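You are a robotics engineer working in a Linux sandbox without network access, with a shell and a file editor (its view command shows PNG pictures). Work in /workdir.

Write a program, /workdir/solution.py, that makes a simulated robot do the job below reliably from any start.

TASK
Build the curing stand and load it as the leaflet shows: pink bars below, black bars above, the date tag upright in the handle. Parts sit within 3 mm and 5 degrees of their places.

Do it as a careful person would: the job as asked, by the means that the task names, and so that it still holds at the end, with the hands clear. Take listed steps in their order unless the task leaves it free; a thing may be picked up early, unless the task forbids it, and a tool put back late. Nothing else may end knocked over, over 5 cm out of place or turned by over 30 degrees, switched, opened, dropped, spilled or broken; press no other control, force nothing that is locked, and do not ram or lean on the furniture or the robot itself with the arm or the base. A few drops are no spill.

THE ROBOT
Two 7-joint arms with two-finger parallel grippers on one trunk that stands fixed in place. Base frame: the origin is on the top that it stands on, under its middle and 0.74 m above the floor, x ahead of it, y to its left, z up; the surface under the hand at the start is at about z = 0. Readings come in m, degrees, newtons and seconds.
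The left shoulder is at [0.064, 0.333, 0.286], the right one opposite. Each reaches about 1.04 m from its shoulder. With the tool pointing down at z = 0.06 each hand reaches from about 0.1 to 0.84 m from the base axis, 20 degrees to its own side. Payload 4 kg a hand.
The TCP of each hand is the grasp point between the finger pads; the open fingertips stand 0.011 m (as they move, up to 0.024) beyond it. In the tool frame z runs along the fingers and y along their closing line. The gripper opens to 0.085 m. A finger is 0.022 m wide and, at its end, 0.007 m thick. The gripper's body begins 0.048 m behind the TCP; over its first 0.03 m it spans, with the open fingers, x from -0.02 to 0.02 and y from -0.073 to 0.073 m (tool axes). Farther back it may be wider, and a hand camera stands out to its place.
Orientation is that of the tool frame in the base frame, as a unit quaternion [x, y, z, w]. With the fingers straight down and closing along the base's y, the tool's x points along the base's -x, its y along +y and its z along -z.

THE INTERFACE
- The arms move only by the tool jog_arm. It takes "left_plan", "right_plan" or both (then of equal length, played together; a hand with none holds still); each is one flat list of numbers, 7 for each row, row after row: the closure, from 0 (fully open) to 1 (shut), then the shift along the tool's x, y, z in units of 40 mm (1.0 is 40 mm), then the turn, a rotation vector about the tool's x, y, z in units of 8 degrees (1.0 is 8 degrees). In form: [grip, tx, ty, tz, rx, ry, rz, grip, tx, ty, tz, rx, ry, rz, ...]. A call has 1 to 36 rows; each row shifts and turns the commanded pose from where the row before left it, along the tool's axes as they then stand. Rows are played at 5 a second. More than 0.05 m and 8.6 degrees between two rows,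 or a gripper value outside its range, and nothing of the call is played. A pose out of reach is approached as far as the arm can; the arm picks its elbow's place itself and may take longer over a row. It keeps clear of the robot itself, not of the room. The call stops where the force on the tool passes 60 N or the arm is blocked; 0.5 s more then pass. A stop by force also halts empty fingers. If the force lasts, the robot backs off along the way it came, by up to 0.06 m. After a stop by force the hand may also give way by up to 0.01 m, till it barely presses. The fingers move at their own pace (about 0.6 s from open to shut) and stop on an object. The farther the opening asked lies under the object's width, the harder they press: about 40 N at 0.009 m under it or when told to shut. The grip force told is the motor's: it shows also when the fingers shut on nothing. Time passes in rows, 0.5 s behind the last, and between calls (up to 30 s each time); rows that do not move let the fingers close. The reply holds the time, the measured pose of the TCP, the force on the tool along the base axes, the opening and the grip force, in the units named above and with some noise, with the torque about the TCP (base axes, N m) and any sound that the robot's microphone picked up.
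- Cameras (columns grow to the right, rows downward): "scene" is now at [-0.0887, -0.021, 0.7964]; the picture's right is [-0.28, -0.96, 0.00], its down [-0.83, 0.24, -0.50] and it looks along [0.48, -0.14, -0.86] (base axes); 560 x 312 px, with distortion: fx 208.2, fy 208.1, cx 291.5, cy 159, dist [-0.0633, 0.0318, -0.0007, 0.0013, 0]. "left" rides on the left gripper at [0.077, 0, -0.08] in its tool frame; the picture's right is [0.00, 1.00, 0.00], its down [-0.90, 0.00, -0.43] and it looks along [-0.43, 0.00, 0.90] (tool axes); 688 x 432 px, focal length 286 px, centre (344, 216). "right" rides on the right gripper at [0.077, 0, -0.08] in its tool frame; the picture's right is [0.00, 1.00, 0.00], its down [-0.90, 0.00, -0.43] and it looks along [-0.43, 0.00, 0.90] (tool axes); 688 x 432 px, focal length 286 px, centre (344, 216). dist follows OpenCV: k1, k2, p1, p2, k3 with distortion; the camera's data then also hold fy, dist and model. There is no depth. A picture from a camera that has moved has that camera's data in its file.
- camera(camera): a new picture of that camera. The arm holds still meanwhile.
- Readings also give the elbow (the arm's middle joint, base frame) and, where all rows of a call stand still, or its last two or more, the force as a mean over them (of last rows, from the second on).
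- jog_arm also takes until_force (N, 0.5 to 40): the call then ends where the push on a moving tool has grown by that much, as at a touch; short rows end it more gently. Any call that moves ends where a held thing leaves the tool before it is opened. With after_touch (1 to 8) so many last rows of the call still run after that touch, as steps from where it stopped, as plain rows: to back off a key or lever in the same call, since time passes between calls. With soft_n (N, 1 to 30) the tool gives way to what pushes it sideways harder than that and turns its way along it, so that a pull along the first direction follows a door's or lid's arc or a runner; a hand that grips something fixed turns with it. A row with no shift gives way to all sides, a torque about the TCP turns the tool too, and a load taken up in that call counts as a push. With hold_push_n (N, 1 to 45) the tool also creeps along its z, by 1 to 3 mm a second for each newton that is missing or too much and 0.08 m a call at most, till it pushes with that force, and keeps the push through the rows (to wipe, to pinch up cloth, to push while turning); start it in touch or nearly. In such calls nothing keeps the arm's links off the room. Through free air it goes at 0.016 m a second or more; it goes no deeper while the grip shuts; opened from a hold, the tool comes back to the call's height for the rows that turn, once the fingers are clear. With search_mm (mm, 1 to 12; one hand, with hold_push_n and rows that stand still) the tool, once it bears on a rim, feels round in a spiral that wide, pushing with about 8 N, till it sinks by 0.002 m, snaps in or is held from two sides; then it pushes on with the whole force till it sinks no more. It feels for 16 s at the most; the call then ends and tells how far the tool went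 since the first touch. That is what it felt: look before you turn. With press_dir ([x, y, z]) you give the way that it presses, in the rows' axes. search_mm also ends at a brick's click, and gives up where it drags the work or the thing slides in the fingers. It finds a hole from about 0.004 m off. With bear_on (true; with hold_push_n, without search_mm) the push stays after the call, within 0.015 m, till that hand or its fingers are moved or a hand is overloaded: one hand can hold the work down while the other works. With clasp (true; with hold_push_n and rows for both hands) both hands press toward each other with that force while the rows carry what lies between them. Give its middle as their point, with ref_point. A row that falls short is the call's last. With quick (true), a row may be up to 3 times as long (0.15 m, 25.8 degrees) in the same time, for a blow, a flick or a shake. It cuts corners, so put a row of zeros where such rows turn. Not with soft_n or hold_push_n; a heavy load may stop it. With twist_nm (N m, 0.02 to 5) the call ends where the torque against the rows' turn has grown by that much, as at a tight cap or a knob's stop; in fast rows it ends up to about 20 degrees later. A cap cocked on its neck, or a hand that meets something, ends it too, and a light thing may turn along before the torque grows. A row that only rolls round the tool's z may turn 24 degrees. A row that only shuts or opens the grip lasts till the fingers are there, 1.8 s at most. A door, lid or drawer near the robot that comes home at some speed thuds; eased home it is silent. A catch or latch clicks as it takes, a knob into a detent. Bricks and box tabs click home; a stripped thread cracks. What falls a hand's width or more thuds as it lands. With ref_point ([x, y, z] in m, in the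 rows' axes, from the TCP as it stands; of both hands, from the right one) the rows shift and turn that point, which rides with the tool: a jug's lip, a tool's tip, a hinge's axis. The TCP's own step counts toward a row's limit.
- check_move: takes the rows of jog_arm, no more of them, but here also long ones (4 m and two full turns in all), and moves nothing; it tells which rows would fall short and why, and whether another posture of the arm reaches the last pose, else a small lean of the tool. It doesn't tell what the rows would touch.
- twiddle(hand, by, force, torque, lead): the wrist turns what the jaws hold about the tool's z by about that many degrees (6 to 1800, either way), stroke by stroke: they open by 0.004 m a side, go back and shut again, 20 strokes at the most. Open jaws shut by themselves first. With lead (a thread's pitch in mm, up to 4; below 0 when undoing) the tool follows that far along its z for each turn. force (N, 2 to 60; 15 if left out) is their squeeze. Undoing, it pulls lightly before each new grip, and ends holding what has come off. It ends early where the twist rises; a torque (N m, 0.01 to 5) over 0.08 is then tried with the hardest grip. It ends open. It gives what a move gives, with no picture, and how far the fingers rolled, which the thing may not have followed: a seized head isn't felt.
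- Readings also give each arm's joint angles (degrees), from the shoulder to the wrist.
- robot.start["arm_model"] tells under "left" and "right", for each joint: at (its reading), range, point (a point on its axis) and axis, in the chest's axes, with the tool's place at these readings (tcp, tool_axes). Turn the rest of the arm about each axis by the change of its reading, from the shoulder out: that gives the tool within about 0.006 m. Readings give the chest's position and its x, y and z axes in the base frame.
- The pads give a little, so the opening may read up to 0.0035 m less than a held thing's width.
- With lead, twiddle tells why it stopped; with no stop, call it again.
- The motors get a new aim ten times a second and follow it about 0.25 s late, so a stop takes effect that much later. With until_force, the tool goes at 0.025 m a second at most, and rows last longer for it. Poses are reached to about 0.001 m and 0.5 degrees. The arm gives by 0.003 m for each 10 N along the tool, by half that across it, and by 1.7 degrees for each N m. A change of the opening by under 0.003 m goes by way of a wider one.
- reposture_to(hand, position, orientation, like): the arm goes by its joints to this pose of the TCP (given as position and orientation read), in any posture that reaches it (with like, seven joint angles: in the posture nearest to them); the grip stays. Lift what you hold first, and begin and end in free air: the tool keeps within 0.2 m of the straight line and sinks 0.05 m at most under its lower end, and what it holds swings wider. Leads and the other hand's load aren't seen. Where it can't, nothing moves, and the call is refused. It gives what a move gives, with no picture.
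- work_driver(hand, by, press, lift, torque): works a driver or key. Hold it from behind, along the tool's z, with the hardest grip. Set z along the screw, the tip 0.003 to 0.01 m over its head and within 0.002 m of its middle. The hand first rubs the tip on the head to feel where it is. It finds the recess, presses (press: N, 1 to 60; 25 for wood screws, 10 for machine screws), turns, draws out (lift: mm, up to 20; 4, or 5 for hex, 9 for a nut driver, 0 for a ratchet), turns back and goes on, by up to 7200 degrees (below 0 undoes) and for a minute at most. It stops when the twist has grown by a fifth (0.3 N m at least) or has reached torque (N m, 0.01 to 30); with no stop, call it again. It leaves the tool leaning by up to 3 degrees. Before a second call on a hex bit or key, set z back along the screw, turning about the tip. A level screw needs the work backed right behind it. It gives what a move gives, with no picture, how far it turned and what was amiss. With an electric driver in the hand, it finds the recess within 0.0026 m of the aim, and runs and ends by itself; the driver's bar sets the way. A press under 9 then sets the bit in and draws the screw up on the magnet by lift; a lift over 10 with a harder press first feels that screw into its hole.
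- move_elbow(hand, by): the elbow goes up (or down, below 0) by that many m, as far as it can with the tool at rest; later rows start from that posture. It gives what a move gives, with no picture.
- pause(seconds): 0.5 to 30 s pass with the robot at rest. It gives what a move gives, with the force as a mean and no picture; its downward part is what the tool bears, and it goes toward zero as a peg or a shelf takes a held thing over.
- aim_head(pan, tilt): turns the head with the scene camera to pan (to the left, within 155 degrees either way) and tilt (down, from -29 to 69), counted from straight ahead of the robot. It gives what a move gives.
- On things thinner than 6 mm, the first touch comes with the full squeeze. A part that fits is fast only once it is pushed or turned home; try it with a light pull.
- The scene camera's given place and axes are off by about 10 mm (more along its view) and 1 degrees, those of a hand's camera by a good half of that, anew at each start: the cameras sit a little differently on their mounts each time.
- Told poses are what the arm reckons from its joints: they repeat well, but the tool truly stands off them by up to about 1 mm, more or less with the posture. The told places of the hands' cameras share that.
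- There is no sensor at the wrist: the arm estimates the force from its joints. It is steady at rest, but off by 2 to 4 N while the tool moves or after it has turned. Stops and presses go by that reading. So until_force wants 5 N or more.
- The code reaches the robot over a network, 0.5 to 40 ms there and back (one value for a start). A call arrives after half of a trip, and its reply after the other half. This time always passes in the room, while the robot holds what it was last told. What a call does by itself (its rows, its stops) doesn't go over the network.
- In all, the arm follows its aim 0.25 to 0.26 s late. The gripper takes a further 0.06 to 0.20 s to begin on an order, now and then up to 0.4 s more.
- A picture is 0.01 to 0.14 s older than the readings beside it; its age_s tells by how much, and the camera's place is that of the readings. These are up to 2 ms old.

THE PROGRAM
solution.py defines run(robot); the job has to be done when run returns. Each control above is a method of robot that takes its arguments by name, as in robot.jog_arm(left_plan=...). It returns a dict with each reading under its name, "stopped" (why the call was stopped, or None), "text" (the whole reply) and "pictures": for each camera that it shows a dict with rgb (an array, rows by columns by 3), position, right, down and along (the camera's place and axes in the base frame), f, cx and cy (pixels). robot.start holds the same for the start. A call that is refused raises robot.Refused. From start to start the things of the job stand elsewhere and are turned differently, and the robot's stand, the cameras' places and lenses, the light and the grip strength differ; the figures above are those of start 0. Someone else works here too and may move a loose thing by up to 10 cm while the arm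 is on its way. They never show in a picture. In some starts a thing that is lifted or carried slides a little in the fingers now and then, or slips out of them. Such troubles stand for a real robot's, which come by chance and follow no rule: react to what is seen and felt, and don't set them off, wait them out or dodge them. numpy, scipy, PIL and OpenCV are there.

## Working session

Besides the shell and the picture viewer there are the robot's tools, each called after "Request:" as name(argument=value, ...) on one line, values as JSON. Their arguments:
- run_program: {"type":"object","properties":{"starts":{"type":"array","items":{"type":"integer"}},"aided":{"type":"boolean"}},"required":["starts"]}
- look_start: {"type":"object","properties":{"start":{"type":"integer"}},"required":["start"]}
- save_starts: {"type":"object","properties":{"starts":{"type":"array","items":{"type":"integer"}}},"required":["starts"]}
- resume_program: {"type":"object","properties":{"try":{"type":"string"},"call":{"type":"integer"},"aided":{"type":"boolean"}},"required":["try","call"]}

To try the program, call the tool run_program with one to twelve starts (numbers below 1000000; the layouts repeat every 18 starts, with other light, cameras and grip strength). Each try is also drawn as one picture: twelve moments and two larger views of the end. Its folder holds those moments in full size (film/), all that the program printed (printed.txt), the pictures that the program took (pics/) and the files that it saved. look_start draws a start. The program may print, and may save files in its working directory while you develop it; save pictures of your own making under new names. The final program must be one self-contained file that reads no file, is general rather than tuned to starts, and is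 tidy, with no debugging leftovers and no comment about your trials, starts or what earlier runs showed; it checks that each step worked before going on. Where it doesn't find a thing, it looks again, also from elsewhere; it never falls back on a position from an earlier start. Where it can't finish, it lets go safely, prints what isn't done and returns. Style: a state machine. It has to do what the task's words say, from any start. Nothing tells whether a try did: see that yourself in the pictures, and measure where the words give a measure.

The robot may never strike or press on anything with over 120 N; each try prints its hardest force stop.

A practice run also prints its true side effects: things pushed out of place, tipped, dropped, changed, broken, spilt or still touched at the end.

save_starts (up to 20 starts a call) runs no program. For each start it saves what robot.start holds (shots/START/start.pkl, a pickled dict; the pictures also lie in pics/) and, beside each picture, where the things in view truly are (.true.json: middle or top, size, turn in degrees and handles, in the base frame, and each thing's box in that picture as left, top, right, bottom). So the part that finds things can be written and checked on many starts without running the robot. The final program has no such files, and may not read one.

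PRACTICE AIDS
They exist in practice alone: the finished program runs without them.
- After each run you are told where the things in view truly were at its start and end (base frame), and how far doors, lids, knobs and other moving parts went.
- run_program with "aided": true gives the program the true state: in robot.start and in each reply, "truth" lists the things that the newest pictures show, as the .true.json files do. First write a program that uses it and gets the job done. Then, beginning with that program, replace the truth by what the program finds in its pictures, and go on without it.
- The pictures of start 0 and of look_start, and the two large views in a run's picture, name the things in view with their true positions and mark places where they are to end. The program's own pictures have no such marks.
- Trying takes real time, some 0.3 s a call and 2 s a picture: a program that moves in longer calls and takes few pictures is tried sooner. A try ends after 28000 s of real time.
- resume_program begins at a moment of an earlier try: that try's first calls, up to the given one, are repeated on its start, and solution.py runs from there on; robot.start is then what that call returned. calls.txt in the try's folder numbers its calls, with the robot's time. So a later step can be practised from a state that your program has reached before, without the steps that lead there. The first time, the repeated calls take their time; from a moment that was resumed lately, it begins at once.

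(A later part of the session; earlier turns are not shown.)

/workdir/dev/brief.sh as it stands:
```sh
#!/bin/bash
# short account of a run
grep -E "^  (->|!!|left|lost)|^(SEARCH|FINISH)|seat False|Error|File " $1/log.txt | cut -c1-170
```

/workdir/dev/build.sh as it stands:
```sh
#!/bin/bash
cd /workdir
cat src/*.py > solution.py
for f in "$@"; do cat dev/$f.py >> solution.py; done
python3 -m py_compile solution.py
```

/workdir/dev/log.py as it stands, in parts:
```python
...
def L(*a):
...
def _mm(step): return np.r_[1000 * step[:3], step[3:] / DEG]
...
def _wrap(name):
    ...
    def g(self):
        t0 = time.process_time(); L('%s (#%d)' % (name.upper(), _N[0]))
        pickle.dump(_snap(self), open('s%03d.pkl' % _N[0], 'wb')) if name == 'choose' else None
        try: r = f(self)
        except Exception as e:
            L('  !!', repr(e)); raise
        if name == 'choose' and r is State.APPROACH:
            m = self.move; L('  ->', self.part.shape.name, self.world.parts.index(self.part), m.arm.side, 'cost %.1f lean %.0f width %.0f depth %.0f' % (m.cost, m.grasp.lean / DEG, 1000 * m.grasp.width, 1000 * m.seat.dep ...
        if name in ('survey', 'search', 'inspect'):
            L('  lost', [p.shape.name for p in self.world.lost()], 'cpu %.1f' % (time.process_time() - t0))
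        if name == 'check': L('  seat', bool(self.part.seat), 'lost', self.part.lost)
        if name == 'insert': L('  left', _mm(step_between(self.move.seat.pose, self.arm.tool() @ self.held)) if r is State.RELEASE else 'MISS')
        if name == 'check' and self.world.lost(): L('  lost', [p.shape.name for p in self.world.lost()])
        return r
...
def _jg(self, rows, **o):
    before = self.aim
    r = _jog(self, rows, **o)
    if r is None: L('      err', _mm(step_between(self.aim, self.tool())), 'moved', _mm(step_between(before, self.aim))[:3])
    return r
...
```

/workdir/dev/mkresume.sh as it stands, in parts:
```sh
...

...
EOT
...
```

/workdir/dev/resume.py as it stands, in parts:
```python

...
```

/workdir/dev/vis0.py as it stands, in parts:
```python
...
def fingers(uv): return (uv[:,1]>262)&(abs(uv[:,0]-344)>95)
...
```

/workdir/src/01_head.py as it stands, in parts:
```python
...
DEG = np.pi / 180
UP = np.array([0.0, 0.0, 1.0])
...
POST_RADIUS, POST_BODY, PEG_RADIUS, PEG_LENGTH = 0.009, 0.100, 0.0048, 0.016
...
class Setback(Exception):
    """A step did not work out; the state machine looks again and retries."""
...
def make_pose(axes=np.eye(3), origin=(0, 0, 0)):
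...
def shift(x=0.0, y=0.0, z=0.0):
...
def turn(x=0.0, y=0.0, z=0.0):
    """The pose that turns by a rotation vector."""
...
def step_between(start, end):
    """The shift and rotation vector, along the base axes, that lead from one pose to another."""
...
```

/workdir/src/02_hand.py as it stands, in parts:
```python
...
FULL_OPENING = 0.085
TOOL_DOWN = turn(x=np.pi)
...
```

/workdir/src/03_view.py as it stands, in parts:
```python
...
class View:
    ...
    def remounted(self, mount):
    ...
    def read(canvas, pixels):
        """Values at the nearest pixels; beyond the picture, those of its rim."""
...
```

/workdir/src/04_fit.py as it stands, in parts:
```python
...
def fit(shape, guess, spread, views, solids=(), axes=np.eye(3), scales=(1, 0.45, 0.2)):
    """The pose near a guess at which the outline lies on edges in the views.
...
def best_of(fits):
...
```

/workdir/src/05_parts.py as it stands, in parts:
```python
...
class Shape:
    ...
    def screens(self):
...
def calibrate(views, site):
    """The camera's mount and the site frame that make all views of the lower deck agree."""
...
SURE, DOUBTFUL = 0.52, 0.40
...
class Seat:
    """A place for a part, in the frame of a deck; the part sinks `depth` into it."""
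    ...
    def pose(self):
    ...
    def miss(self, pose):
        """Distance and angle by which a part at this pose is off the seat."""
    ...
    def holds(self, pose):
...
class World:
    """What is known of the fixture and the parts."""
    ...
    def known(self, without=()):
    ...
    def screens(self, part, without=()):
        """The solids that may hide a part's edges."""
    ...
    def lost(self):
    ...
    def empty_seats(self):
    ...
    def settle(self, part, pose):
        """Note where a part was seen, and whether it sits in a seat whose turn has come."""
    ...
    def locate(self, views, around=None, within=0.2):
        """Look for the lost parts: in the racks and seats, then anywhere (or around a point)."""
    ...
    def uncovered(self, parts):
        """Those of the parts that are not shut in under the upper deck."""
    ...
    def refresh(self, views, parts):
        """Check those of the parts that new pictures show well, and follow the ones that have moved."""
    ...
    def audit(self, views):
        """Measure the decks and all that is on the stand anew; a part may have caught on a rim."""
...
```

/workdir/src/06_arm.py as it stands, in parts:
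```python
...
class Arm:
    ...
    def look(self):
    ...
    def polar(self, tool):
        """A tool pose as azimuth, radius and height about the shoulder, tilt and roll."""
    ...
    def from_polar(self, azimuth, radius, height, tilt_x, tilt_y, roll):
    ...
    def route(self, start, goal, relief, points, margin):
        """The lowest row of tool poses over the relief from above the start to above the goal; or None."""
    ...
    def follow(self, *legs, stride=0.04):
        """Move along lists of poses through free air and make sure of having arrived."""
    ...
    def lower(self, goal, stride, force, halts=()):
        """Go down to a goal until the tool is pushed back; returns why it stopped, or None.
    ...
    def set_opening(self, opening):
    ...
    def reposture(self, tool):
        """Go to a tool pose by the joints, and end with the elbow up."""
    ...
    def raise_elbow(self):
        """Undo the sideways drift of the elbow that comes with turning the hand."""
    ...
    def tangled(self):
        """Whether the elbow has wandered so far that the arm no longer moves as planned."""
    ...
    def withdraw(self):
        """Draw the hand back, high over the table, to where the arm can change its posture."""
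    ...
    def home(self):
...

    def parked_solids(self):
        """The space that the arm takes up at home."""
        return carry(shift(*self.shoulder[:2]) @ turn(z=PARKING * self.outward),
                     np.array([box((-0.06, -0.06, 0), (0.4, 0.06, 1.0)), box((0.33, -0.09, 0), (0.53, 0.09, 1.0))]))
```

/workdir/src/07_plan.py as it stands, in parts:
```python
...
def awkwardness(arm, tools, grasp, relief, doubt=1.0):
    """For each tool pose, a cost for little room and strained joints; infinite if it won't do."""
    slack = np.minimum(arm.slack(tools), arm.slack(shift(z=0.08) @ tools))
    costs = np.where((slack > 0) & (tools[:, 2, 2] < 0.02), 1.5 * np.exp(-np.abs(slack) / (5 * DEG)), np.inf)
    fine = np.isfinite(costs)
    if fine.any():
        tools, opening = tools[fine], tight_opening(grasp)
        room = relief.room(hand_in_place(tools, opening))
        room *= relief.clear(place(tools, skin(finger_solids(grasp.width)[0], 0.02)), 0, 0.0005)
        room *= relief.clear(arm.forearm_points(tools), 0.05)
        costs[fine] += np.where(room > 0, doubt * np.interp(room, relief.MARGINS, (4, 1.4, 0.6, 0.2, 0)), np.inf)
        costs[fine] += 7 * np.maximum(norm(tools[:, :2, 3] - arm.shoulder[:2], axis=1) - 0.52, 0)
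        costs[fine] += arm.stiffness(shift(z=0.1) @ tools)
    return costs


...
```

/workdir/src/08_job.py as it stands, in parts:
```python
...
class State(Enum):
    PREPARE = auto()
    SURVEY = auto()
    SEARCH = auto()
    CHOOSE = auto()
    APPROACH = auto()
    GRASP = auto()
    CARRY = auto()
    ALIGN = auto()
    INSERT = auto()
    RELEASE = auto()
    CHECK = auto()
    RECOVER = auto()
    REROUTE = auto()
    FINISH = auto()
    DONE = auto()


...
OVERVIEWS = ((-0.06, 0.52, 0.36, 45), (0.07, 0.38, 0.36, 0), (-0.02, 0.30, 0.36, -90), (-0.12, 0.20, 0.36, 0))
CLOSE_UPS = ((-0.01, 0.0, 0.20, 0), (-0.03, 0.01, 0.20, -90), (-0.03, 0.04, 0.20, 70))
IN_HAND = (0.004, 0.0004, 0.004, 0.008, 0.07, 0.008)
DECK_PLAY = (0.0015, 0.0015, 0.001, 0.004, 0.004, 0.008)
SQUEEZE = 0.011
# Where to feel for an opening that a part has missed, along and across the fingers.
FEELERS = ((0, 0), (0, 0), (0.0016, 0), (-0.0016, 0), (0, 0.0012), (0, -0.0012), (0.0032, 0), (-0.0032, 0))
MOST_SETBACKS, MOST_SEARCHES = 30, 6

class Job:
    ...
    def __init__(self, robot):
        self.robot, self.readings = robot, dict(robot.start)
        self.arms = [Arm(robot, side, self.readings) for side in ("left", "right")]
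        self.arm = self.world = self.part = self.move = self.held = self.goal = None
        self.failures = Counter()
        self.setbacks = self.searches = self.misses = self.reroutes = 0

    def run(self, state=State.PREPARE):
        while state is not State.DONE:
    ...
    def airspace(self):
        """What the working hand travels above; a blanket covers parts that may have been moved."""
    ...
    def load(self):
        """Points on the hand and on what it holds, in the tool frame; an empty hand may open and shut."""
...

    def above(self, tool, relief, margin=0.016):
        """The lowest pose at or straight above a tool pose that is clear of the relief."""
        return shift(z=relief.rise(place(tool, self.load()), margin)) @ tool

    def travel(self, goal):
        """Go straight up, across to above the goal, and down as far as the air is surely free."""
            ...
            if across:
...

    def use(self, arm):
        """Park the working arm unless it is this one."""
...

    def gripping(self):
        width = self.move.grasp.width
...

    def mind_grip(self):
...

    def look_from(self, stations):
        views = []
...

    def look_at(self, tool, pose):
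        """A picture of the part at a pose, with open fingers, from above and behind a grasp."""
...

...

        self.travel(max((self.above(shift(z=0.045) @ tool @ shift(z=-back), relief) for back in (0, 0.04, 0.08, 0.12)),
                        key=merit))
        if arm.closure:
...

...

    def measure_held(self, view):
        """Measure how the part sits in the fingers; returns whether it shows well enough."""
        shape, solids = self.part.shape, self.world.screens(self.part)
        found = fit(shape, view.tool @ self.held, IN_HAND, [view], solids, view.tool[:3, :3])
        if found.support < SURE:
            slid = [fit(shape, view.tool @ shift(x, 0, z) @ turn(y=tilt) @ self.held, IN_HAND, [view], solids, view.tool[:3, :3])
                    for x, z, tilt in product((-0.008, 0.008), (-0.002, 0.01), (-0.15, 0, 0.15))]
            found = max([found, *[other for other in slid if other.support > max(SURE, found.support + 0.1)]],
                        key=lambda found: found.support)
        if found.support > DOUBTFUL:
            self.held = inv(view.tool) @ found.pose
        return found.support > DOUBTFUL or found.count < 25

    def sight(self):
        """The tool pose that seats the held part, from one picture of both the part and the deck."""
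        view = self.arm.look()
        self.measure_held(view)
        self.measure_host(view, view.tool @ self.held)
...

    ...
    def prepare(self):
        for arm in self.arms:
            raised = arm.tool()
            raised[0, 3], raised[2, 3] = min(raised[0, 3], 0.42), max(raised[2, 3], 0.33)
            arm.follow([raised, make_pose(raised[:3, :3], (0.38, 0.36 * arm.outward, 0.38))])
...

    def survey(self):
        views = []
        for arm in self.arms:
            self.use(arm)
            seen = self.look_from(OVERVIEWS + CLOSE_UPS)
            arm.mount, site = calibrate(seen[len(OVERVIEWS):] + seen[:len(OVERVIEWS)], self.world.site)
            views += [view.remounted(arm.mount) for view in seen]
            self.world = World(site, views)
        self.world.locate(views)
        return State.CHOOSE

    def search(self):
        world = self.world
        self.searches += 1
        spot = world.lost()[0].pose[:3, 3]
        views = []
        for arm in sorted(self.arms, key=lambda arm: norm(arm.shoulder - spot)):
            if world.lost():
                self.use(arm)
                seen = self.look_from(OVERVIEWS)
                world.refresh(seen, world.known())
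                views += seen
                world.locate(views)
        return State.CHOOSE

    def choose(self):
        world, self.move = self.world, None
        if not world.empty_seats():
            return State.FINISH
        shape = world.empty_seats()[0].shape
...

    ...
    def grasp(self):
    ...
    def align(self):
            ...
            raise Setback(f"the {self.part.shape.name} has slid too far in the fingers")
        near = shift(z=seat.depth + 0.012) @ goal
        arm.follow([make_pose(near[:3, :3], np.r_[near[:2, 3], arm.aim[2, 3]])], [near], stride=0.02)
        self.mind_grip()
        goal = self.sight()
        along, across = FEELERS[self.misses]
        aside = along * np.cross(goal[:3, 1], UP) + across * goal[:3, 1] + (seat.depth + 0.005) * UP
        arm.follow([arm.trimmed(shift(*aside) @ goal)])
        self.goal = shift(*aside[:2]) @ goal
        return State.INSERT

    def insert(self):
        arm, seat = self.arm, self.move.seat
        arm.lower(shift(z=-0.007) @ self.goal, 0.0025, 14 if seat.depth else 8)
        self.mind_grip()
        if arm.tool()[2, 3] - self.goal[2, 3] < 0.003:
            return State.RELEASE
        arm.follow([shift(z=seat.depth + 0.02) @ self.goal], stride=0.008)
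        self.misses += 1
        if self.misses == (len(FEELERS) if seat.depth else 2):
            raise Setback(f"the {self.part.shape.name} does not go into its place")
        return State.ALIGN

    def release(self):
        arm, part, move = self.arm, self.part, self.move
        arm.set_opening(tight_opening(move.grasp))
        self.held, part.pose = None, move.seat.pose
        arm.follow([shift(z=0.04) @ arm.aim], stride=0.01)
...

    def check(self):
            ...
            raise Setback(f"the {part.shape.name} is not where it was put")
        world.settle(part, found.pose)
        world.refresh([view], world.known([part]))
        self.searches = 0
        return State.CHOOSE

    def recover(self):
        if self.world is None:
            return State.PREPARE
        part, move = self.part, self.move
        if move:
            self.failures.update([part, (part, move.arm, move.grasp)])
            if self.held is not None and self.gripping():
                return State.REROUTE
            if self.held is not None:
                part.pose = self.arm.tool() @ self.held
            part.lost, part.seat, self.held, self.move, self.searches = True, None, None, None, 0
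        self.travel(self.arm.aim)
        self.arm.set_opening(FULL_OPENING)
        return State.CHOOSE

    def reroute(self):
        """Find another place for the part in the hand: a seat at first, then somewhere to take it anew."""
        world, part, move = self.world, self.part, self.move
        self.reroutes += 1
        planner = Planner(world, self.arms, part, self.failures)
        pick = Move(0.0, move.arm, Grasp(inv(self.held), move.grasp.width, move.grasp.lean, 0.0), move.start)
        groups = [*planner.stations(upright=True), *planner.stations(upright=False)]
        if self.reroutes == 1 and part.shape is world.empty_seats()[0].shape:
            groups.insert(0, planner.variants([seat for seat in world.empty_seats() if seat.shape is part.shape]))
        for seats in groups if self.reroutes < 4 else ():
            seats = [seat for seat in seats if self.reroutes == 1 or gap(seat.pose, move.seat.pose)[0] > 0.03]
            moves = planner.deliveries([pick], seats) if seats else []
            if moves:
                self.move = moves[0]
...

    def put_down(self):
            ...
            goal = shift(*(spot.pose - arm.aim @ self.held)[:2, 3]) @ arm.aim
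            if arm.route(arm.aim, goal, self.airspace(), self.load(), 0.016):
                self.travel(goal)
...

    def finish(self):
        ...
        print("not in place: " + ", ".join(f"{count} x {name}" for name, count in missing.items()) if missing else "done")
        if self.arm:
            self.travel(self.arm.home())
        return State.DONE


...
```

```bash
cd /workdir && python3 - <<'E'
def sub(f,a,b,n=1):
    s=open(f).read(); assert s.count(a)>=1,(f,a); open(f,'w').write(s.replace(a,b) if n==0 else s.replace(a,b,n))
def between(f,a,b,new):
    s=open(f).read(); i=s.index(a); j=s.index(b,i); open(f,'w').write(s[:i]+new+s[j:])
f='src/08_job.py'
sub(f,'''    CHECK = auto()
''','''    CHECK = auto()
    INSPECT = auto()
''')
between(f,'IN_HAND = (','MOST_SETBACKS','''SQUEEZE = 0.011
# Where to feel for an opening that a part has missed, along and across the fingers.
FEELERS = ((0, 0), (0, 0), (-0.0011, 0), (0.0011, 0), (0, 0.001), (0, -0.001), (-0.0024, 0), (0.0024, 0))
''')
sub(f,'''        self.setbacks = self.searches = self.misses = self.reroutes = 0
''','''        self.setbacks = self.searches = self.misses = self.reroutes = 0
        self.surveyed = False
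''')
between(f,'    def use(self, arm):','    def gripping','''    def park(self):
        self.travel(self.arm.home())
        if self.arm.tangled():
            self.arm.reposture(self.arm.home())

    def use(self, arm):
        """Park the working arm unless it is this one."""
        if self.arm not in (None, arm):
            self.park()
        self.arm = arm

''')
between(f,'    def look_from','    def look_at','''    def look_from(self, stations, sway=0.0, lift=0.0):
        """Pictures from stations in the site frame, all turned by `sway` and raised by `lift`."""
        side = self.arm.outward
        return self.look_with([self.world.site @ shift(x, side * y, z + lift) @ turn(z=side * yaw * DEG + sway) @ TOOL_DOWN
                               for x, y, z, yaw in stations])

    def look_around(self, point, sway):
        """Pictures of the ground about a point, from two sides."""
        azimuth, radius = self.arm.polar(shift(*point) @ TOOL_DOWN)[:2]
        azimuth, radius = np.clip(azimuth, -100 * DEG, 100 * DEG), np.clip(radius, 0.25, 0.58)
        return self.look_with([self.arm.from_polar(azimuth, radius, 0.25, 0, 0, roll + sway) for roll in (-1.1, 1.1)])

    def look_with(self, tools):
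        """Pictures with the tool at those of the poses that the arm can get to."""
        views = []
        for tool in map(self.arm.leaned, tools):
            if self.way(tool):
                self.travel(tool)
                views.append(self.arm.look())
        return views

''')
between(f,'    def travel(self','    def park','''    def way(self, goal):
        """Legs that lead straight up, across to above the goal, and down as far as the air is surely free."""
        relief = self.airspace()
        for margin in (0.016, 0.008, 0.002):
            across = self.arm.route(self.arm.aim, goal, relief, self.load(), margin)
            if across:
                return across[:1], across[1:], [self.above(goal, relief, margin)]
        return None

    def travel(self, goal):
        legs = self.way(goal)
        if not legs:
            raise Setback(f"the {self.arm.side} arm finds no way")
        self.arm.follow(*legs)
        self.arm.raise_elbow()
        self.mind_grip()

''')
sub(f,'''    def above(self, tool, relief, margin=0.016):''','''    def above(self, tool, relief, margin):''')
sub(f,'''        self.travel(max((self.above(shift(z=0.045) @ tool @ shift(z=-back), relief) for back in (0, 0.04, 0.08, 0.12)),
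                        key=merit))''','''        self.travel(max((self.above(shift(z=0.045) @ tool @ shift(z=-back), relief, 0.002)
                         for back in (0, 0.04, 0.08, 0.12)), key=merit))''')
between(f,'    def measure_held','    def sight','''    def measure_held(self, view):
        """Measure how the part sits in the fingers; returns whether it shows well enough."""
        shape, solids = self.part.shape, self.world.screens(self.part)

        def best_from(*guesses):
            return best_of(fit(shape, view.tool @ held, IN_HAND, [view], solids, view.tool[:3, :3]) for held in guesses)

        found = best_from(self.held, inv(self.move.grasp.tool))
        if found.support < SURE:
            slid = best_from(*[shift(x, 0, z) @ turn(y=tilt) @ self.held
                               for x, z, tilt in product((-0.008, 0.008), (-0.002, 0.01), (-0.15, 0, 0.15))])
            found = slid if slid.support > max(SURE, found.support + 0.1) else found
        if found.support > DOUBTFUL:
            self.held = inv(view.tool) @ found.pose
        return found.support > DOUBTFUL or found.count < 25

''')
between(f,'        for arm in self.arms:\n            raised','        for arm in self.arms:\n            arm.repo','''        for arm in self.arms:
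            arm.withdraw()
''')
between(f,'    def survey(self)','    def choose','''    def survey(self):
        views = []
        for arm in self.arms:
            self.use(arm)
            sway = 0.3 * np.sin(2 * self.setbacks)
            overviews, close_ups = self.look_from(OVERVIEWS, sway), self.look_from(CLOSE_UPS, sway)
            arm.mount, site = calibrate(close_ups + overviews, self.world.site)
            views += [view.remounted(arm.mount) for view in overviews + close_ups]
            self.world = World(site, views)
        self.world.locate(views)
        self.surveyed = True
        return State.CHOOSE

    def search(self):
        """Look for the lost parts: where the first was last seen, then all over the table."""
        world, views = self.world, []
        spot, sway = world.lost()[0].pose[:3, 3], 0.7 * np.sin(2 * self.searches)
        self.searches += 1
        near, far = sorted(self.arms, key=lambda arm: abs(norm(arm.shoulder[:2] - spot[:2]) - 0.38) + 0.1 * (arm is not self.arm))
        for arm, close in ((near, True), (near, False), (far, False)):
            if world.lost():
                self.use(arm)
                seen = self.look_around(spot, sway) if close else self.look_from(OVERVIEWS, sway)
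                world.refresh(seen, world.known())
                views += seen
                world.locate(views)
        return State.CHOOSE

''')
between(f,'        near = shift(z=seat.depth + 0.012)','    def release','''        near = shift(z=seat.depth + 0.012) @ goal
        arm.follow([make_pose(near[:3, :3], np.r_[near[:2, 3], arm.aim[2, 3]])], [near], stride=0.02)
        self.mind_grip()
        goal = self.sight()
        along, across = FEELERS[self.misses]
        self.goal = shift(*along * np.cross(goal[:3, 1], UP) + across * goal[:3, 1]) @ goal
        return State.INSERT

    def insert(self):
        arm, seat, push = self.arm, self.move.seat, self.part.shape.push
        beyond = 0.002 + 0.0003 * push
        halts = beyond + seat.depth + np.array([0.008, 0.005, 0.002] if seat.depth else [0.005])
        arm.lower(shift(z=-beyond) @ self.goal, 0.0025, push, halts)
        self.mind_grip()
        if arm.tool()[2, 3] - self.goal[2, 3] < 0.003:
            view = arm.look()
            self.measure_held(view)
            if not seat.depth or seat.holds(view.tool @ self.held):
                return State.RELEASE
        arm.follow([shift(z=seat.depth + 0.02) @ self.goal], stride=0.008)
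        self.misses += 1
        if self.misses == (len(FEELERS) if seat.depth else 2):
            raise Setback(f"the {self.part.shape.name} does not go into its place")
        return State.ALIGN

''')
between(f,'        world.settle(part, found.pose)\n        world.refresh([view], world.known([part]))','    def reroute','''        world.settle(part, found.pose)
        world.refresh([view], world.known([part]))
        self.searches = 0
        more_to_come = any(seat.shape is part.shape for seat in world.empty_seats())
        return State.CHOOSE if more_to_come and (part.seat or not self.move.seat.depth) else State.INSPECT

    def inspect(self):
        """Look the stand over from several sides; what does not sit right is put in anew."""
        self.move = None
        self.world.audit(self.look_from(CLOSE_UPS, lift=0.11 if self.world.upper.pose[2, 3] > POST_BODY else 0.02))
        return State.CHOOSE

    def recover(self):
        if self.world is None:
            return State.PREPARE
        arm, part, move = self.arm, self.part, self.move
        if move:
            self.failures.update([part, (part, move.arm, move.grasp)])
            if self.held is not None and not self.gripping():
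                part.pose, self.held = arm.tool() @ self.held, None
            if self.held is None:
                part.lost, part.seat, self.move, self.searches = True, None, None, 0
        arm.aim = arm.tool()
        arm.follow([self.above(arm.aim, self.airspace(), 0.002)], stride=0.02)
        if arm.tangled():
            arm.withdraw()
            arm.reposture(arm.home())
        if self.held is not None:
            return State.REROUTE
        arm.set_opening(FULL_OPENING)
        return State.CHOOSE if self.surveyed else State.SURVEY

''')
sub(f,'''        if self.arm:
            self.travel(self.arm.home())''','''        if self.arm:
            self.park()''')
sub(f,'''            if arm.route(arm.aim, goal, self.airspace(), self.load(), 0.016):''','''            if self.way(goal):''')
E
cd dev && python3 t_plan.py 2>&1 | cut -c1-220
```

```text
0 0 13s piL0.4 piR0.6 piL1.2/15 piR5.4/60w* piL1.5 poR0.0 poR0.1 poR0.7/20 poR0.9/20 upL0.3 blL0.0 blR0.7/15 blR0.9 blR1.2 daR2.0/30
0 1 13s piL0.4 piR0.6 piL1.2/15 piR4.1/75w* piR0.6 poR0.0 poR0.1 poR0.7/20 poR0.9/20 upL0.3 blL0.0 blR0.7/15 blR0.9 blR1.2 daR2.0/30
1 0 18s piL0.0 piL0.2 piL0.3 piR2.4/90w** piR9.3/60w* piL0.7 poL0.4/10 poR0.6/20 poL0.6/20 poR0.6/20 upR0.4 blL0.4/15 blR1.0/15 blL1.1/15 blL2.8/105w** blR5.1/45w* blR0.2 daL0.8
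1 1 14s piL0.0 piL0.2 piL0.3 piL5.2/60w* piL0.7 poL0.4/10 poR0.6/20 poL0.6/20 poR0.6/20 upR0.4 blL0.4/15 blR1.0/15 blL1.1/15 blL3.2/60w* blL0.5 daL0.8
2 0 13s piR0.0 piL0.6 piR0.6 piL2.7/45w* piL0.2 poL0.2 poR0.4/10 poL0.6/20 poL1.0/20 upR0.3 blL0.0 blR0.1 blL1.3/15 blL1.4/30 daL0.2
2 1 13s piR0.0 piL0.6 piR0.6 piL3.3/60w* piL0.2 poL0.2 poR0.4/10 poL0.6/20 poL1.0/20 upR0.3 blL0.0 blR0.1 blL1.3/15 blL1.4/30 daL0.2
3 0 14s piR0.0 piL0.0 piL0.9 piL1.4/15w poL0.2 poR0.4/10 poL0.6/20 poL1.0/20 upR0.3 blL0.3 blR0.4/15 blL1.5/15 blL8.0/45w* blL0.6 daL0.2
3 1 16s piR0.0 piL0.0 piL0.9 piL1.4/15w poL0.2 poR0.4/10 poL0.6/20 poL1.0/20 upR0.3 blL0.3 blR0.4/15 blL1.5/15 blL8.6/120w** blL3.7/45w* blL0.6 daL0.2
4 0 13s piL0.1 piL1.1/15 piR1.5/15 piL1.5/15w poL0.2 poR0.4/10 poL0.6/20 poL1.0/20 upR0.3 blR0.1 blL0.4/15 blL1.2 blL1.7/30 daL0.2
5 0 13s piL0.2 piL0.3 piL2.3/30w piR2.9/45w* piR1.2w poL0.4 poR0.6 poR0.7/20 poL0.8/30 upR0.1 blL0.0 blR0.0 blR1.0 blL1.8/15w daL0.4
5 1 12s piL0.2 piL0.3 piL2.3/30w piR4.1/60w* piR1.2w poL0.4 poR0.6 poR0.7/20 poL0.8/30 upR0.1 blL0.0 blR0.0 blR1.0 blL1.8/15w daL0.4
6 0 13s piR0.0 piL0.7/15 piL1.5/15w piR1.5/15 poR0.0 poR0.4 poR0.8/20 poR0.9/30 upL0.2 blL0.0 blR0.1 blR2.3/30w blL2.3/90w** blL2.4/60w* blL0.6 daL1.7/15
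6 1 10s piR0.0 piL0.7/15 piL1.5/15w piR1.5/15 poR0.0 poR0.4 poR0.8/20 poR0.9/30 upL0.2 blL0.0 blR0.1 blR2.3/30w blR3.8/45w* blR0.6 daL1.7/15
7 0 12s piL0.0 piR0.0 piR1.0 piR2.0/15 poR0.3/10 poL0.5/10 poR0.6/20 poL0.6/20 upR0.0 blR0.0 blL0.0 blL1.7/30 blL3.1/105w** blL2.4/60w* blL0.6 daL0.5
7 1 11s piL0.0 piR0.0 piR1.0 piR2.0/15 poR0.3/10 poL0.5/10 poR0.6/20 poL0.6/20 upR0.0 blR0.0 blL0.0 blL1.7/30 blL2.9/60w* blL0.6 daL0.5
8 0 10s piL0.0 piR0.4/15 piL1.5/15w piL2.4/15w poL0.4/10 poR0.6/20 poL0.6/20 poR0.6/20 upL0.1 blR0.0 blR0.1 blR0.3 blL0.3 daL0.9
9 0 10s piR0.0 piR0.3 piR1.2 piR4.4/90w* piR0.4 poL0.4/10 poR0.6/20 poL0.6/10 poR0.6/20 upL0.1 blR0.0 blL0.0 blL0.7/15 blR5.9/30w daL0.8
9 1 10s piR0.0 piR0.3 piR1.2 piR2.5/60w* piR0.4 poL0.4/10 poR0.6/20 poL0.6/10 poR0.6/20 upL0.1 blR0.0 blL0.0 blL0.7/15 blR5.9/30w daL0.8
10 0 11s piL0.0 piL0.0 piL0.6 piR0.7 poL0.4 poR0.6 poR0.7/20 poL0.8/30 upR0.1 blL0.3 blL0.9/30 blR1.0w blR7.3/60w* blL0.7 daL0.4
10 1 12s piL0.0 piL0.0 piL0.6 piR0.7 poL0.4 poR0.6 poR0.7/20 poL0.8/30 upR0.1 blL0.3 blL0.9/30 blR1.0w blR2.4/90w** blR2.4/60w* blR0.6 daL0.4
11 0 13s piL0.0 piL0.7 piR1.1/15 piR4.3w poL0.2 poR0.4/10 poL0.6/20 poL1.0/20 upR0.3 blL0.4/15 blL1.9/30w blR4.2/45w* blR0.2 blR2.5/90w** blR4.4/60w* blL0.2 daL0.2
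11 1 12s piL0.0 piL0.7 piR1.1/15 piR4.3w poL0.2 poR0.4/10 poL0.6/20 poL1.0/20 upR0.3 blL0.4/15 blL1.9/30w blL4.1/45w* blL0.2 blL4.4/60w* blL0.2 daL0.2
12 0 11s piR0.0 piL0.2 piR0.5 piR1.0/15 poL0.4/10 poR0.6/20 poL0.6/20 poR0.6/20 upR0.1 blR0.1 blL0.1 blR0.4 blL0.6 daL0.9
13 0 15s piL0.0 piR0.0 piL0.7 piL1.0/15 poL0.4 poR0.6 poR0.7/20 poL0.8/30 upR0.1 blL0.0 blR0.6/15 blL1.4/15 blR2.3/90w** blR2.4/60w* blR0.6 daL0.4
13 1 16s piL0.0 piR0.0 piL0.7 piL1.0/15 poL0.4 poR0.6 poR0.7/20 poL0.8/30 upR0.1 blL0.0 blR0.6/15 blL1.4/15 blR2.3/90w** blR2.4/60w* blR0.6 daL0.4
14 0 12s piL0.0 piR0.0 piL0.6 piL1.2 poR0.3/10 poL0.5/10 poR0.6/20 poL0.6/20 upR0.0 blR0.0 blL0.1 blR0.6 blL2.0/15w daL0.5
15 0 12s piR0.0 piL0.0 piL0.5 piL0.7/15 poL0.2 poR0.4/10 poL0.6/20 poL1.0/20 upL0.1 blR0.0 blL0.1 blR0.6 blR2.1 daL0.2
16 0 15s piL0.0 piR0.1 piR1.6/15 piL1.8/15 poR0.3/10 poL0.5/10 poR0.6/20 poL0.6/20 upR0.0 blR0.0 blL0.1 blR6.8/75w* blL0.6 blL2.4/90w** blL4.1/60w* blL0.6 daL0.5
16 1 17s piL0.0 piR0.1 piR1.6/15 piL1.8/15 poR0.3/10 poL0.5/10 poR0.6/20 poL0.6/20 upR0.0 blR0.0 blL0.1 blL2.3/90w** blL5.2/30w blR2.5/90w** blR4.5/60w* blL0.6 daL0.5
17 0 17s piL0.0 piL0.2 piL1.0/15 piR1.6/15 poL0.2 poR0.4/10 poL0.6/20 poL1.0/20 upR0.3 blL0.0 blR0.0 blL0.8 blL2.5/105w** blL3.2/60w* blL0.2 daL0.2
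17 1 14s piL0.0 piL0.2 piL1.0/15 piR1.6/15 poL0.2 poR0.4/10 poL0.6/20 poL1.0/20 upR0.3 blL0.0 blR0.0 blL0.8 blL2.7/60w* blL0.2 daL0.2
```

```bash
cd /workdir && sed -i 's/costs\[fine\] += arm.stiffness(shift(z=0.1) @ tools)/costs[fine] += 0.25 * arm.stiffness(shift(z=0.1) @ tools)/' src/07_plan.py && python3 - <<'E'
s=open('dev/log.py').read()
s=s.replace("""if r is None: L('      err', _mm(step_between(self.aim, self.tool())), 'moved', _mm(step_between(before, self.aim))[:3])""","""if r is None and o: L('      err', _mm(step_between(self.aim, self.tool())))""")
s=s.replace("""        if name == 'insert': L('  left', _mm(step_between(self.move.seat.pose, self.arm.tool() @ self.held)) if r is State.RELEASE else 'MISS')
""","""        if name == 'insert' and r is not State.RELEASE: L('  left MISS')
        if name == 'inspect': L('  lost/audit', ' '.join('%s%s%.1f/%.1f' % (p.shape.name[:2], '' if p.seat else '!', *np.divide(min(q.miss(p.pose) for q in self.world.seats if q.shape is p.shape), (0.001, DEG))) for p in self.world.uncovered(self.world.known()) if p.seat or norm((p.pose - self.world.site)[:2, 3]) < 0.16))
""")
s+='''_holds = Seat.holds
def _hd(self, pose):
    j = _JOB[0]
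    if j and j.held is not None and j.move and self is j.move.seat:
        L('  left', _mm(step_between(self.pose, pose)), 'tool dz %.1f' % (1000 * (j.arm.tool()[2, 3] - j.goal[2, 3])))
    return _holds(self, pose)
Seat.holds = _hd
'''
open('dev/log.py','w').write(s)
E
grep -B3 -e "-> black bar 4 right cost 0.0" runs/017_start7/log.txt | grep CHOOSE
cat > dev/h_miss.py <<'E'

FEELERS = ((0.0022, 0), (-0.0022, 0), (0, 0.002), (0, -0.002), (0, 0), (0, 0), (-0.0011, 0), (0.0011, 0))
E
dev/mkresume.sh 017_start7 235 h_miss; ls runs/017_start7/s2*.pkl
```

```text
CHOOSE (#235)
runs/017_start7/s215.pkl
runs/017_start7/s235.pkl
runs/017_start7/s255.pkl
runs/017_start7/s277.pkl
runs/017_start7/s298.pkl
```

Request:
resume_program(try="017_start7", call=235)

```text
start 7: the program ran to its end; ended at 1636 s after 684 calls; force stops 0; side effects: none; picture: runs/019_start7/film.png
truly, at the start (base frame, m): upper deck middle [0.24, 0.046, 0.035], turned -90.0 degrees; post middle [0.322, 0.235, 0.077], turned -90.0 degrees; post middle [0.322, 0.3, 0.077], turned -90.0 degrees; post middle [0.322, -0.195, 0.077], turned -90.0 degrees; post middle [0.322, -0.26, 0.077], turned -90.0 degrees; rose soap middle [0.538, 0.523, 0.042], turned 67.0 degrees; rose soap middle [0.318, -0.339, 0.051], turned 95.0 degrees; rose soap middle [0.238, 0.225, 0.051], turned 179.0 degrees; rose soap middle [0.481, -0.266, 0.051], turned 107.0 degrees; charcoal soap middle [0.159, -0.258, 0.014], turned -77.0 degrees; charcoal soap middle [0.261, 0.348, 0.051], turned -34.0 degrees; charcoal soap middle [0.462, -0.392, 0.051], turned -46.0 degrees; charcoal soap middle [0.446, 0.251, 0.051], turned -21.0 degrees; date tag middle [0.25, -0.227, 0.036], turned -90.0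 degrees; lower deck middle [0.442, 0.02, 0.021], turned -90.0 degrees; leaflet middle [0.632, 0.02, 0.133], turned -90.0 degrees
truly, at the end (base frame, m): upper deck middle [0.443, 0.021, 0.159], turned -90.0 degrees; post middle [0.485, 0.155, 0.083], turned 31.0 degrees; post middle [0.399, 0.155, 0.083], turned 60.0 degrees; post middle [0.485, -0.115, 0.083], turned 150.0 degrees; post middle [0.399, -0.115, 0.083], turned 120.0 degrees; rose soap middle [0.443, 0.115, 0.069], turned 0.0 degrees; rose soap middle [0.443, -0.075, 0.069], turned -180.0 degrees; rose soap middle [0.443, 0.065, 0.069], turned -180.0 degrees; rose soap middle [0.443, -0.025, 0.069], turned 180.0 degrees; charcoal soap middle [0.442, -0.025, 0.181], turned 0.0 degrees; charcoal soap middle [0.444, 0.065, 0.181], turned -180.0 degrees; charcoal soap middle [0.443, -0.074, 0.181], turned 0.0 degrees; charcoal soap middle [0.444, 0.116, 0.181], turned 0.0 degrees; date tag middle [0.444, 0.021, 0.196], turned -180.0 degrees; washcloth middle [0.306, -0.853, 0.02], its own corners [[0.313, -0.857, 0.003], [0.36, -0.958, 0.003], [0.207, -0.831, 0.003], [0.35, -0.712, 0.004]], 32% lying open; slat middle [0.147, -0.765, 0.009], turned -92.0 degrees
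align: the black bar has slid too far in the fingers
align: the black bar has slid too far in the fingers
check: the date tag is not where it was put
survey: the lower deck does not show well enough
survey: the lower deck does not show well enough
survey: the lower deck does not show well enough
survey: the lower deck does not show well enough
survey: the lower deck does not show well enough
survey: the lower deck does not show well enough
survey: the lower deck does not show well enough
survey: the lower deck does not show well enough
survey: the lower deck does not show well enough
survey: the lower deck does not show well enough
survey: the lower deck does not show well enough
survey: the lower deck does not show well enough
survey: the lower deck does not show well enough
survey: the lower deck does not show well enough
survey: the lower deck does not show well enough
survey: the lower deck does not show well enough
survey: the lower deck does not show well enough
survey: the lower deck does not show well enough
survey: the lower deck does not show well enough
survey: the lower deck does not show well enough
survey: the lower deck does not show well enough
survey: the lower deck does not show well enough
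survey: the lower deck does not show well enough
survey: the lower deck does not show well enough
survey: the lower deck does not show well enough
survey: the lower deck does not show well enough
survey: the lower deck does not show well enough
not in place: 1 x date tag
```

```bash
cd /workdir && sed -i 's/    job.arm = job.arms\[s\[.arm.\]\]/&; job.surveyed = True/' dev/mkresume.sh && grep -n surveyed dev/mkresume.sh; dev/brief.sh runs/019_start7 | grep -v "lower deck does not" | head -70 | cut -c1-150
```

```text
14:    job.arm = job.arms[s['arm']]; job.surveyed = True
  -> black bar 4 right cost 0.0 lean 0 width 28 depth 6 from [ 462.11 -392.59   50.74] to [442.56 -74.11 182.15] cpu 1.8
  left [-1.58 -0.02  0.15  0.02 -0.29 -0.31] tool dz 0.1
  -> black bar 7 left cost 0.2 lean 0 width 28 depth 6 from [446.25 250.98  50.62] to [442.33 115.7  181.31] cpu 1.3
  left MISS
  left [ 2.52 -0.21  0.4   0.16 -0.51 -0.27] tool dz 0.3
  -> black bar 10 left cost 1.5 lean 15 width 28 depth 6 from [261.34 347.68  50.8 ] to [442.93 -24.77 181.71] cpu 0.8
  left [ 3.67 -0.42  0.53 -0.5   0.14  0.3 ] tool dz 0.2
  left MISS
  left MISS
  left MISS
  left MISS
  left MISS
  !! Setback('the black bar has slid too far in the fingers')
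  !! Setback('the black bar has slid too far in the fingers')
  seat False lost False
  -> black bar 10 left cost 0.6 lean 0 width 28 depth 6 from [521.62 498.47  41.75] to [442.88  65.13 181.26] cpu 0.8
  left MISS
  left [ 2.71 -0.69 -0.02 -0.06 -0.47  0.32] tool dz -0.1
  -> black bar 13 left cost 3.1 lean 105 width 75 depth 0 from [ 159.07 -257.68   15.02] to [521.22 520.1   14.  ] cpu 1.9
  seat False lost False
  -> black bar 13 left cost 2.4 lean 60 width 75 depth 0 from [520.15 520.9   14.08] to [461.42 300.04  50.5 ] cpu 0.9
  seat False lost False
  -> black bar 13 left cost 0.6 lean 0 width 28 depth 6 from [461.55 297.85  50.73] to [443.04 -24.73 181.7 ] cpu 0.5
  left [-1.92 -0.84 -0.3   0.07 -0.43 -0.2 ] tool dz -0.2
  lost [] cpu 1.6
  lost/audit up1.1/0.1 bl1.2/0.3 bl1.1/0.4 bl1.2/0.5 bl1.4/0.3
  -> date tag 1 left cost 0.5 lean 0 width 50 depth 12 from [ 248.62 -227.5    35.39] to [442.83  20.36 196.35] cpu 0.2
  left [ 0.99  1.96 -0.99  0.31 -0.2  -0.05] tool dz -1.3
  !! Setback('the date tag is not where it was put')
FINISH (#918)
```

```bash
cd /workdir && awk '/-> black bar 10 left cost 1.5/{f=1} f{print} /slid too far/{if(f) exit}' runs/019_start7/log.txt | grep -vE "err |look" | sed -E 's/ J=\[.*\]//; s/sig \[[^]]*\]//; s/STOP.*/STOP/' | cut -c1-150 | tail -78
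```

```text
      fit black bar s=0.65 n=59 d [-0.89 -0.01  0.77 -0.05 -0.29 -0.03]  at [442.25 -24.51 198.75]
      fit black bar s=0.62 n=55 d [ 0.78 -0.05 -0.79 -0.06 -0.35 -0.04]  at [440.46 -24.69 200.05]
      fit upper deck s=0.73 n=270 d [-0.13  0.1  -0.05  0.01 -0.02  0.  ]  at [442.    20.55 145.81]
INSERT (#304)
   #305 537s jog_arm l rows=3 {'until_force': 8.0} p=[437.7 -24.5 230.2] F=[ 0.  1. -2.] w=28.1 g=23
   #306 538s jog_arm l rows=3 {'until_force': 8.0} p=[437.2 -24.3 227. ] F=[ 1. -1. -2.] w=28.1 g=22
   #307 540s jog_arm l rows=3 {'until_force': 8.0} p=[437.6 -24.4 224. ] F=[-0.  0. -2.] w=28.1 g=23
   #308 541s jog_arm l rows=7 {'until_force': 8.0} p=[437.8 -24.5 215.9] F=[-1.  1.  6.] w=28.1 g=22
      fit black bar s=0.71 n=48 d [-0.2  -0.03  0.04  0.   -0.1  -0.06]  at [445.37 -24.75 181.72]
      fit black bar s=0.72 n=49 d [-1.24  0.07  0.78 -0.   -1.08 -0.01]  at [445.69 -24.77 181.96]
  left [ 3.67 -0.42  0.53 -0.5   0.14  0.3 ] tool dz 0.2
   #310 543s jog_arm l rows=6  p=[437.  -24.1 241.4] F=[-0.  0. -2.] w=28.1 g=23
  left MISS
ALIGN (#310)
      fit black bar s=0.68 n=58 d [ 0.15  0.06 -0.06 -0.01  0.01  0.03]  at [444.4  -24.25 207.4 ]
      fit black bar s=0.67 n=58 d [-0.93  0.11  0.58 -0.02 -1.    0.05]  at [444.21 -24.27 207.51]
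      fit upper deck s=0.73 n=280 d [ 0.29 -0.07  0.21 -0.   -0.03 -0.  ]  at [442.29  20.49 146.02]
   #312 545s jog_arm l rows=5  p=[434.1 -24.7 233.4] F=[ 1. -0. -2.] w=28.1 g=23
      fit black bar s=0.67 n=58 d [-0.16  0.02  0.06 -0.    0.   -0.02]  at [441.97 -24.82 199.45]
      fit black bar s=0.60 n=55 d [ 0.86 -0.06 -0.93 -0.04 -0.36 -0.05]  at [439.51 -25.03 200.62]
      fit upper deck s=0.73 n=272 d [-0.22  0.08 -0.23  0.   -0.03  0.01]  at [442.06  20.57 145.79]
INSERT (#313)
   #314 546s jog_arm l rows=4 {'until_force': 8.0} p=[431.6 -24.3 229.8] F=[-1.  0. -1.] w=28.1 g=23
   #315 547s jog_arm l rows=3 {'until_force': 8.0} p=[431.6 -24.2 226.3] F=[ 0. -1. -2.] w=28.1 g=22
   #316 548s jog_arm l rows=3 {'until_force': 8.0} p=[431.5 -24.4 222.9] F=[ 0.  1. -1.] w=28.1 g=22
   #317 550s jog_arm l rows=6 {'until_force': 8.0} p=[433.7 -24.6 218.8] F=[-1. -0. -3.] w=28.1 g=23 STOP
   #318 552s jog_arm l rows=5  p=[432.4 -23.9 241.8] F=[-0.  0. -5.] w=28.1 g=23
  left MISS
ALIGN (#318)
      fit black bar s=0.67 n=55 d [ 0.62  0.1  -0.85  0.04  2.46  0.03]  at [439.39 -23.91 208.51]
      fit black bar s=0.66 n=56 d [-0.54  0.17 -0.15  0.04  1.42  0.1 ]  at [439.28 -23.98 208.57]
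      fit upper deck s=0.74 n=277 d [ 0.07  0.11  0.24  0.   -0.01  0.01]  at [442.13  20.68 146.04]
   #320 553s jog_arm l rows=5  p=[433.6 -24.8 232.4] F=[-0. -0. -3.] w=28.1 g=23
      fit black bar s=0.69 n=55 d [ 0.03  0.05 -0.01  0.01  0.04  0.01]  at [442.04 -24.73 199.46]
      fit black bar s=0.67 n=56 d [-0.78  0.17  0.08  0.06  1.37  0.1 ]  at [442.26 -24.86 199.36]
      fit upper deck s=0.73 n=274 d [-0.23 -0.2  -0.14  0.01 -0.01 -0.01]  at [441.91  20.48 145.9 ]
INSERT (#321)
   #322 554s jog_arm l rows=3 {'until_force': 8.0} p=[433.3 -22.8 228.8] F=[ 0. -0. -2.] w=28.1 g=23
   #323 556s jog_arm l rows=3 {'until_force': 8.0} p=[433.2 -22.6 226.3] F=[ 0. -0. -2.] w=28.1 g=23
   #324 557s jog_arm l rows=3 {'until_force': 8.0} p=[433.3 -22.6 221.9] F=[-1.  0. -2.] w=28.1 g=23
   #325 558s jog_arm l rows=6 {'until_force': 8.0} p=[433.3 -23.4 219.5] F=[ 1.  0. -1.] w=28.1 g=23 STOP
   #326 560s jog_arm l rows=5  p=[432.4 -21.6 240.6] F=[ 1.  1. -1.] w=28.1 g=22
  left MISS
ALIGN (#326)
      fit black bar s=0.73 n=53 d [ 0.28 -0.   -0.29 -0.01  0.63 -0.02]  at [440.8  -21.34 207.94]
      fit black bar s=0.71 n=54 d [-0.46  0.18 -0.23  0.05  1.98  0.08]  at [440.97 -21.45 207.85]
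      fit upper deck s=0.74 n=281 d [ 0.22  0.19  0.06  0.   -0.02  0.01]  at [442.13  20.67 145.96]
   #328 561s jog_arm l rows=5  p=[432.8 -23.6 232.3] F=[ 1.  0. -0.] w=28.1 g=23
      fit black bar s=0.71 n=53 d [-0.1   0.01  0.06  0.    0.01 -0.  ]  at [441.59 -23.32 199.69]
      fit black bar s=0.70 n=54 d [-0.65  0.17 -0.11  0.07  1.99  0.09]  at [441.87 -23.46 199.56]
      fit upper deck s=0.73 n=273 d [-0.12  0.08 -0.16 -0.01  0.    0.03]  at [442.01  20.74 145.79]
INSERT (#329)
   #330 563s jog_arm l rows=4 {'until_force': 8.0} p=[433.6 -26.7 228. ] F=[ 0. -1. -2.] w=28.1 g=22
   #331 564s jog_arm l rows=3 {'until_force': 8.0} p=[433.5 -26.5 225.1] F=[-1.  1. -2.] w=28.1 g=22
   #332 565s jog_arm l rows=3 {'until_force': 8.0} p=[432.5 -26.5 222.4] F=[-0.  0. -2.] w=28.1 g=23
   #333 566s jog_arm l rows=7 {'until_force': 8.0} p=[432.8 -25.9 219.5] F=[ 1.  0. -2.] w=28.1 g=23 STOP
   #334 568s jog_arm l rows=5  p=[433.2 -26.7 240.7] F=[ 1. -0. -3.] w=28.1 g=23
  left MISS
ALIGN (#334)
      fit black bar s=0.68 n=53 d [ 0.1   0.03  0.26  0.06 -0.23 -0.05]  at [441.9  -26.46 207.78]
      fit black bar s=0.62 n=52 d [ 1.31 -0.01 -1.85  0.02  3.12  0.03]  at [439.82 -26.81 209.04]
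      fit upper deck s=0.72 n=281 d [ 0.17 -0.07  0.29 -0.03  0.   -0.02]  at [442.18  20.68 146.09]
   #336 570s jog_arm l rows=5  p=[433.3 -25.2 232.8] F=[ 0.  0. -2.] w=28.1 g=22
      fit black bar s=0.71 n=51 d [-0.13 -0.02 -0.39  0.    0.88 -0.04]  at [441.98 -24.98 200.28]
      fit black bar s=0.69 n=52 d [-0.51  0.14 -0.37  0.05  2.69  0.1 ]  at [442.06 -25.16 200.25]
      fit upper deck s=0.73 n=274 d [-0.05 -0.03 -0.22  0.01  0.01 -0.02]  at [442.13  20.65 145.86]
INSERT (#337)
   #338 571s jog_arm l rows=4 {'until_force': 8.0} p=[433.5 -24.5 228.2] F=[ 1.  0. -0.] w=28.1 g=23
   #339 572s jog_arm l rows=3 {'until_force': 8.0} p=[433.3 -24.4 224.4] F=[ 0.  0. -1.] w=28.1 g=22
   #340 573s jog_arm l rows=3 {'until_force': 8.0} p=[433.6 -24.4 222.1] F=[-1. -0. -1.] w=28.1 g=23
   #341 575s jog_arm l rows=7 {'until_force': 8.0} p=[433.3 -25.  218.6] F=[ 0. -1. -2.] w=28.1 g=23 STOP
   #342 576s jog_arm l rows=5  p=[432.3 -24.3 240. ] F=[-1.  0. -2.] w=28.1 g=23
  left MISS
ALIGN (#342)
      fit black bar s=0.71 n=51 d [ 0.46  0.05 -0.73  0.04  1.76  0.01]  at [440.85 -24.03 208.19]
      fit black bar s=0.64 n=52 d [-0.18  0.13 -1.    0.03  4.42  0.12]  at [441.09 -24.27 208.09]
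      fit upper deck s=0.73 n=280 d [ 0.1  -0.25 -0.01 -0.01  0.01 -0.  ]  at [442.22  20.4  145.85]
  !! Setback('the black bar has slid too far in the fingers')
```

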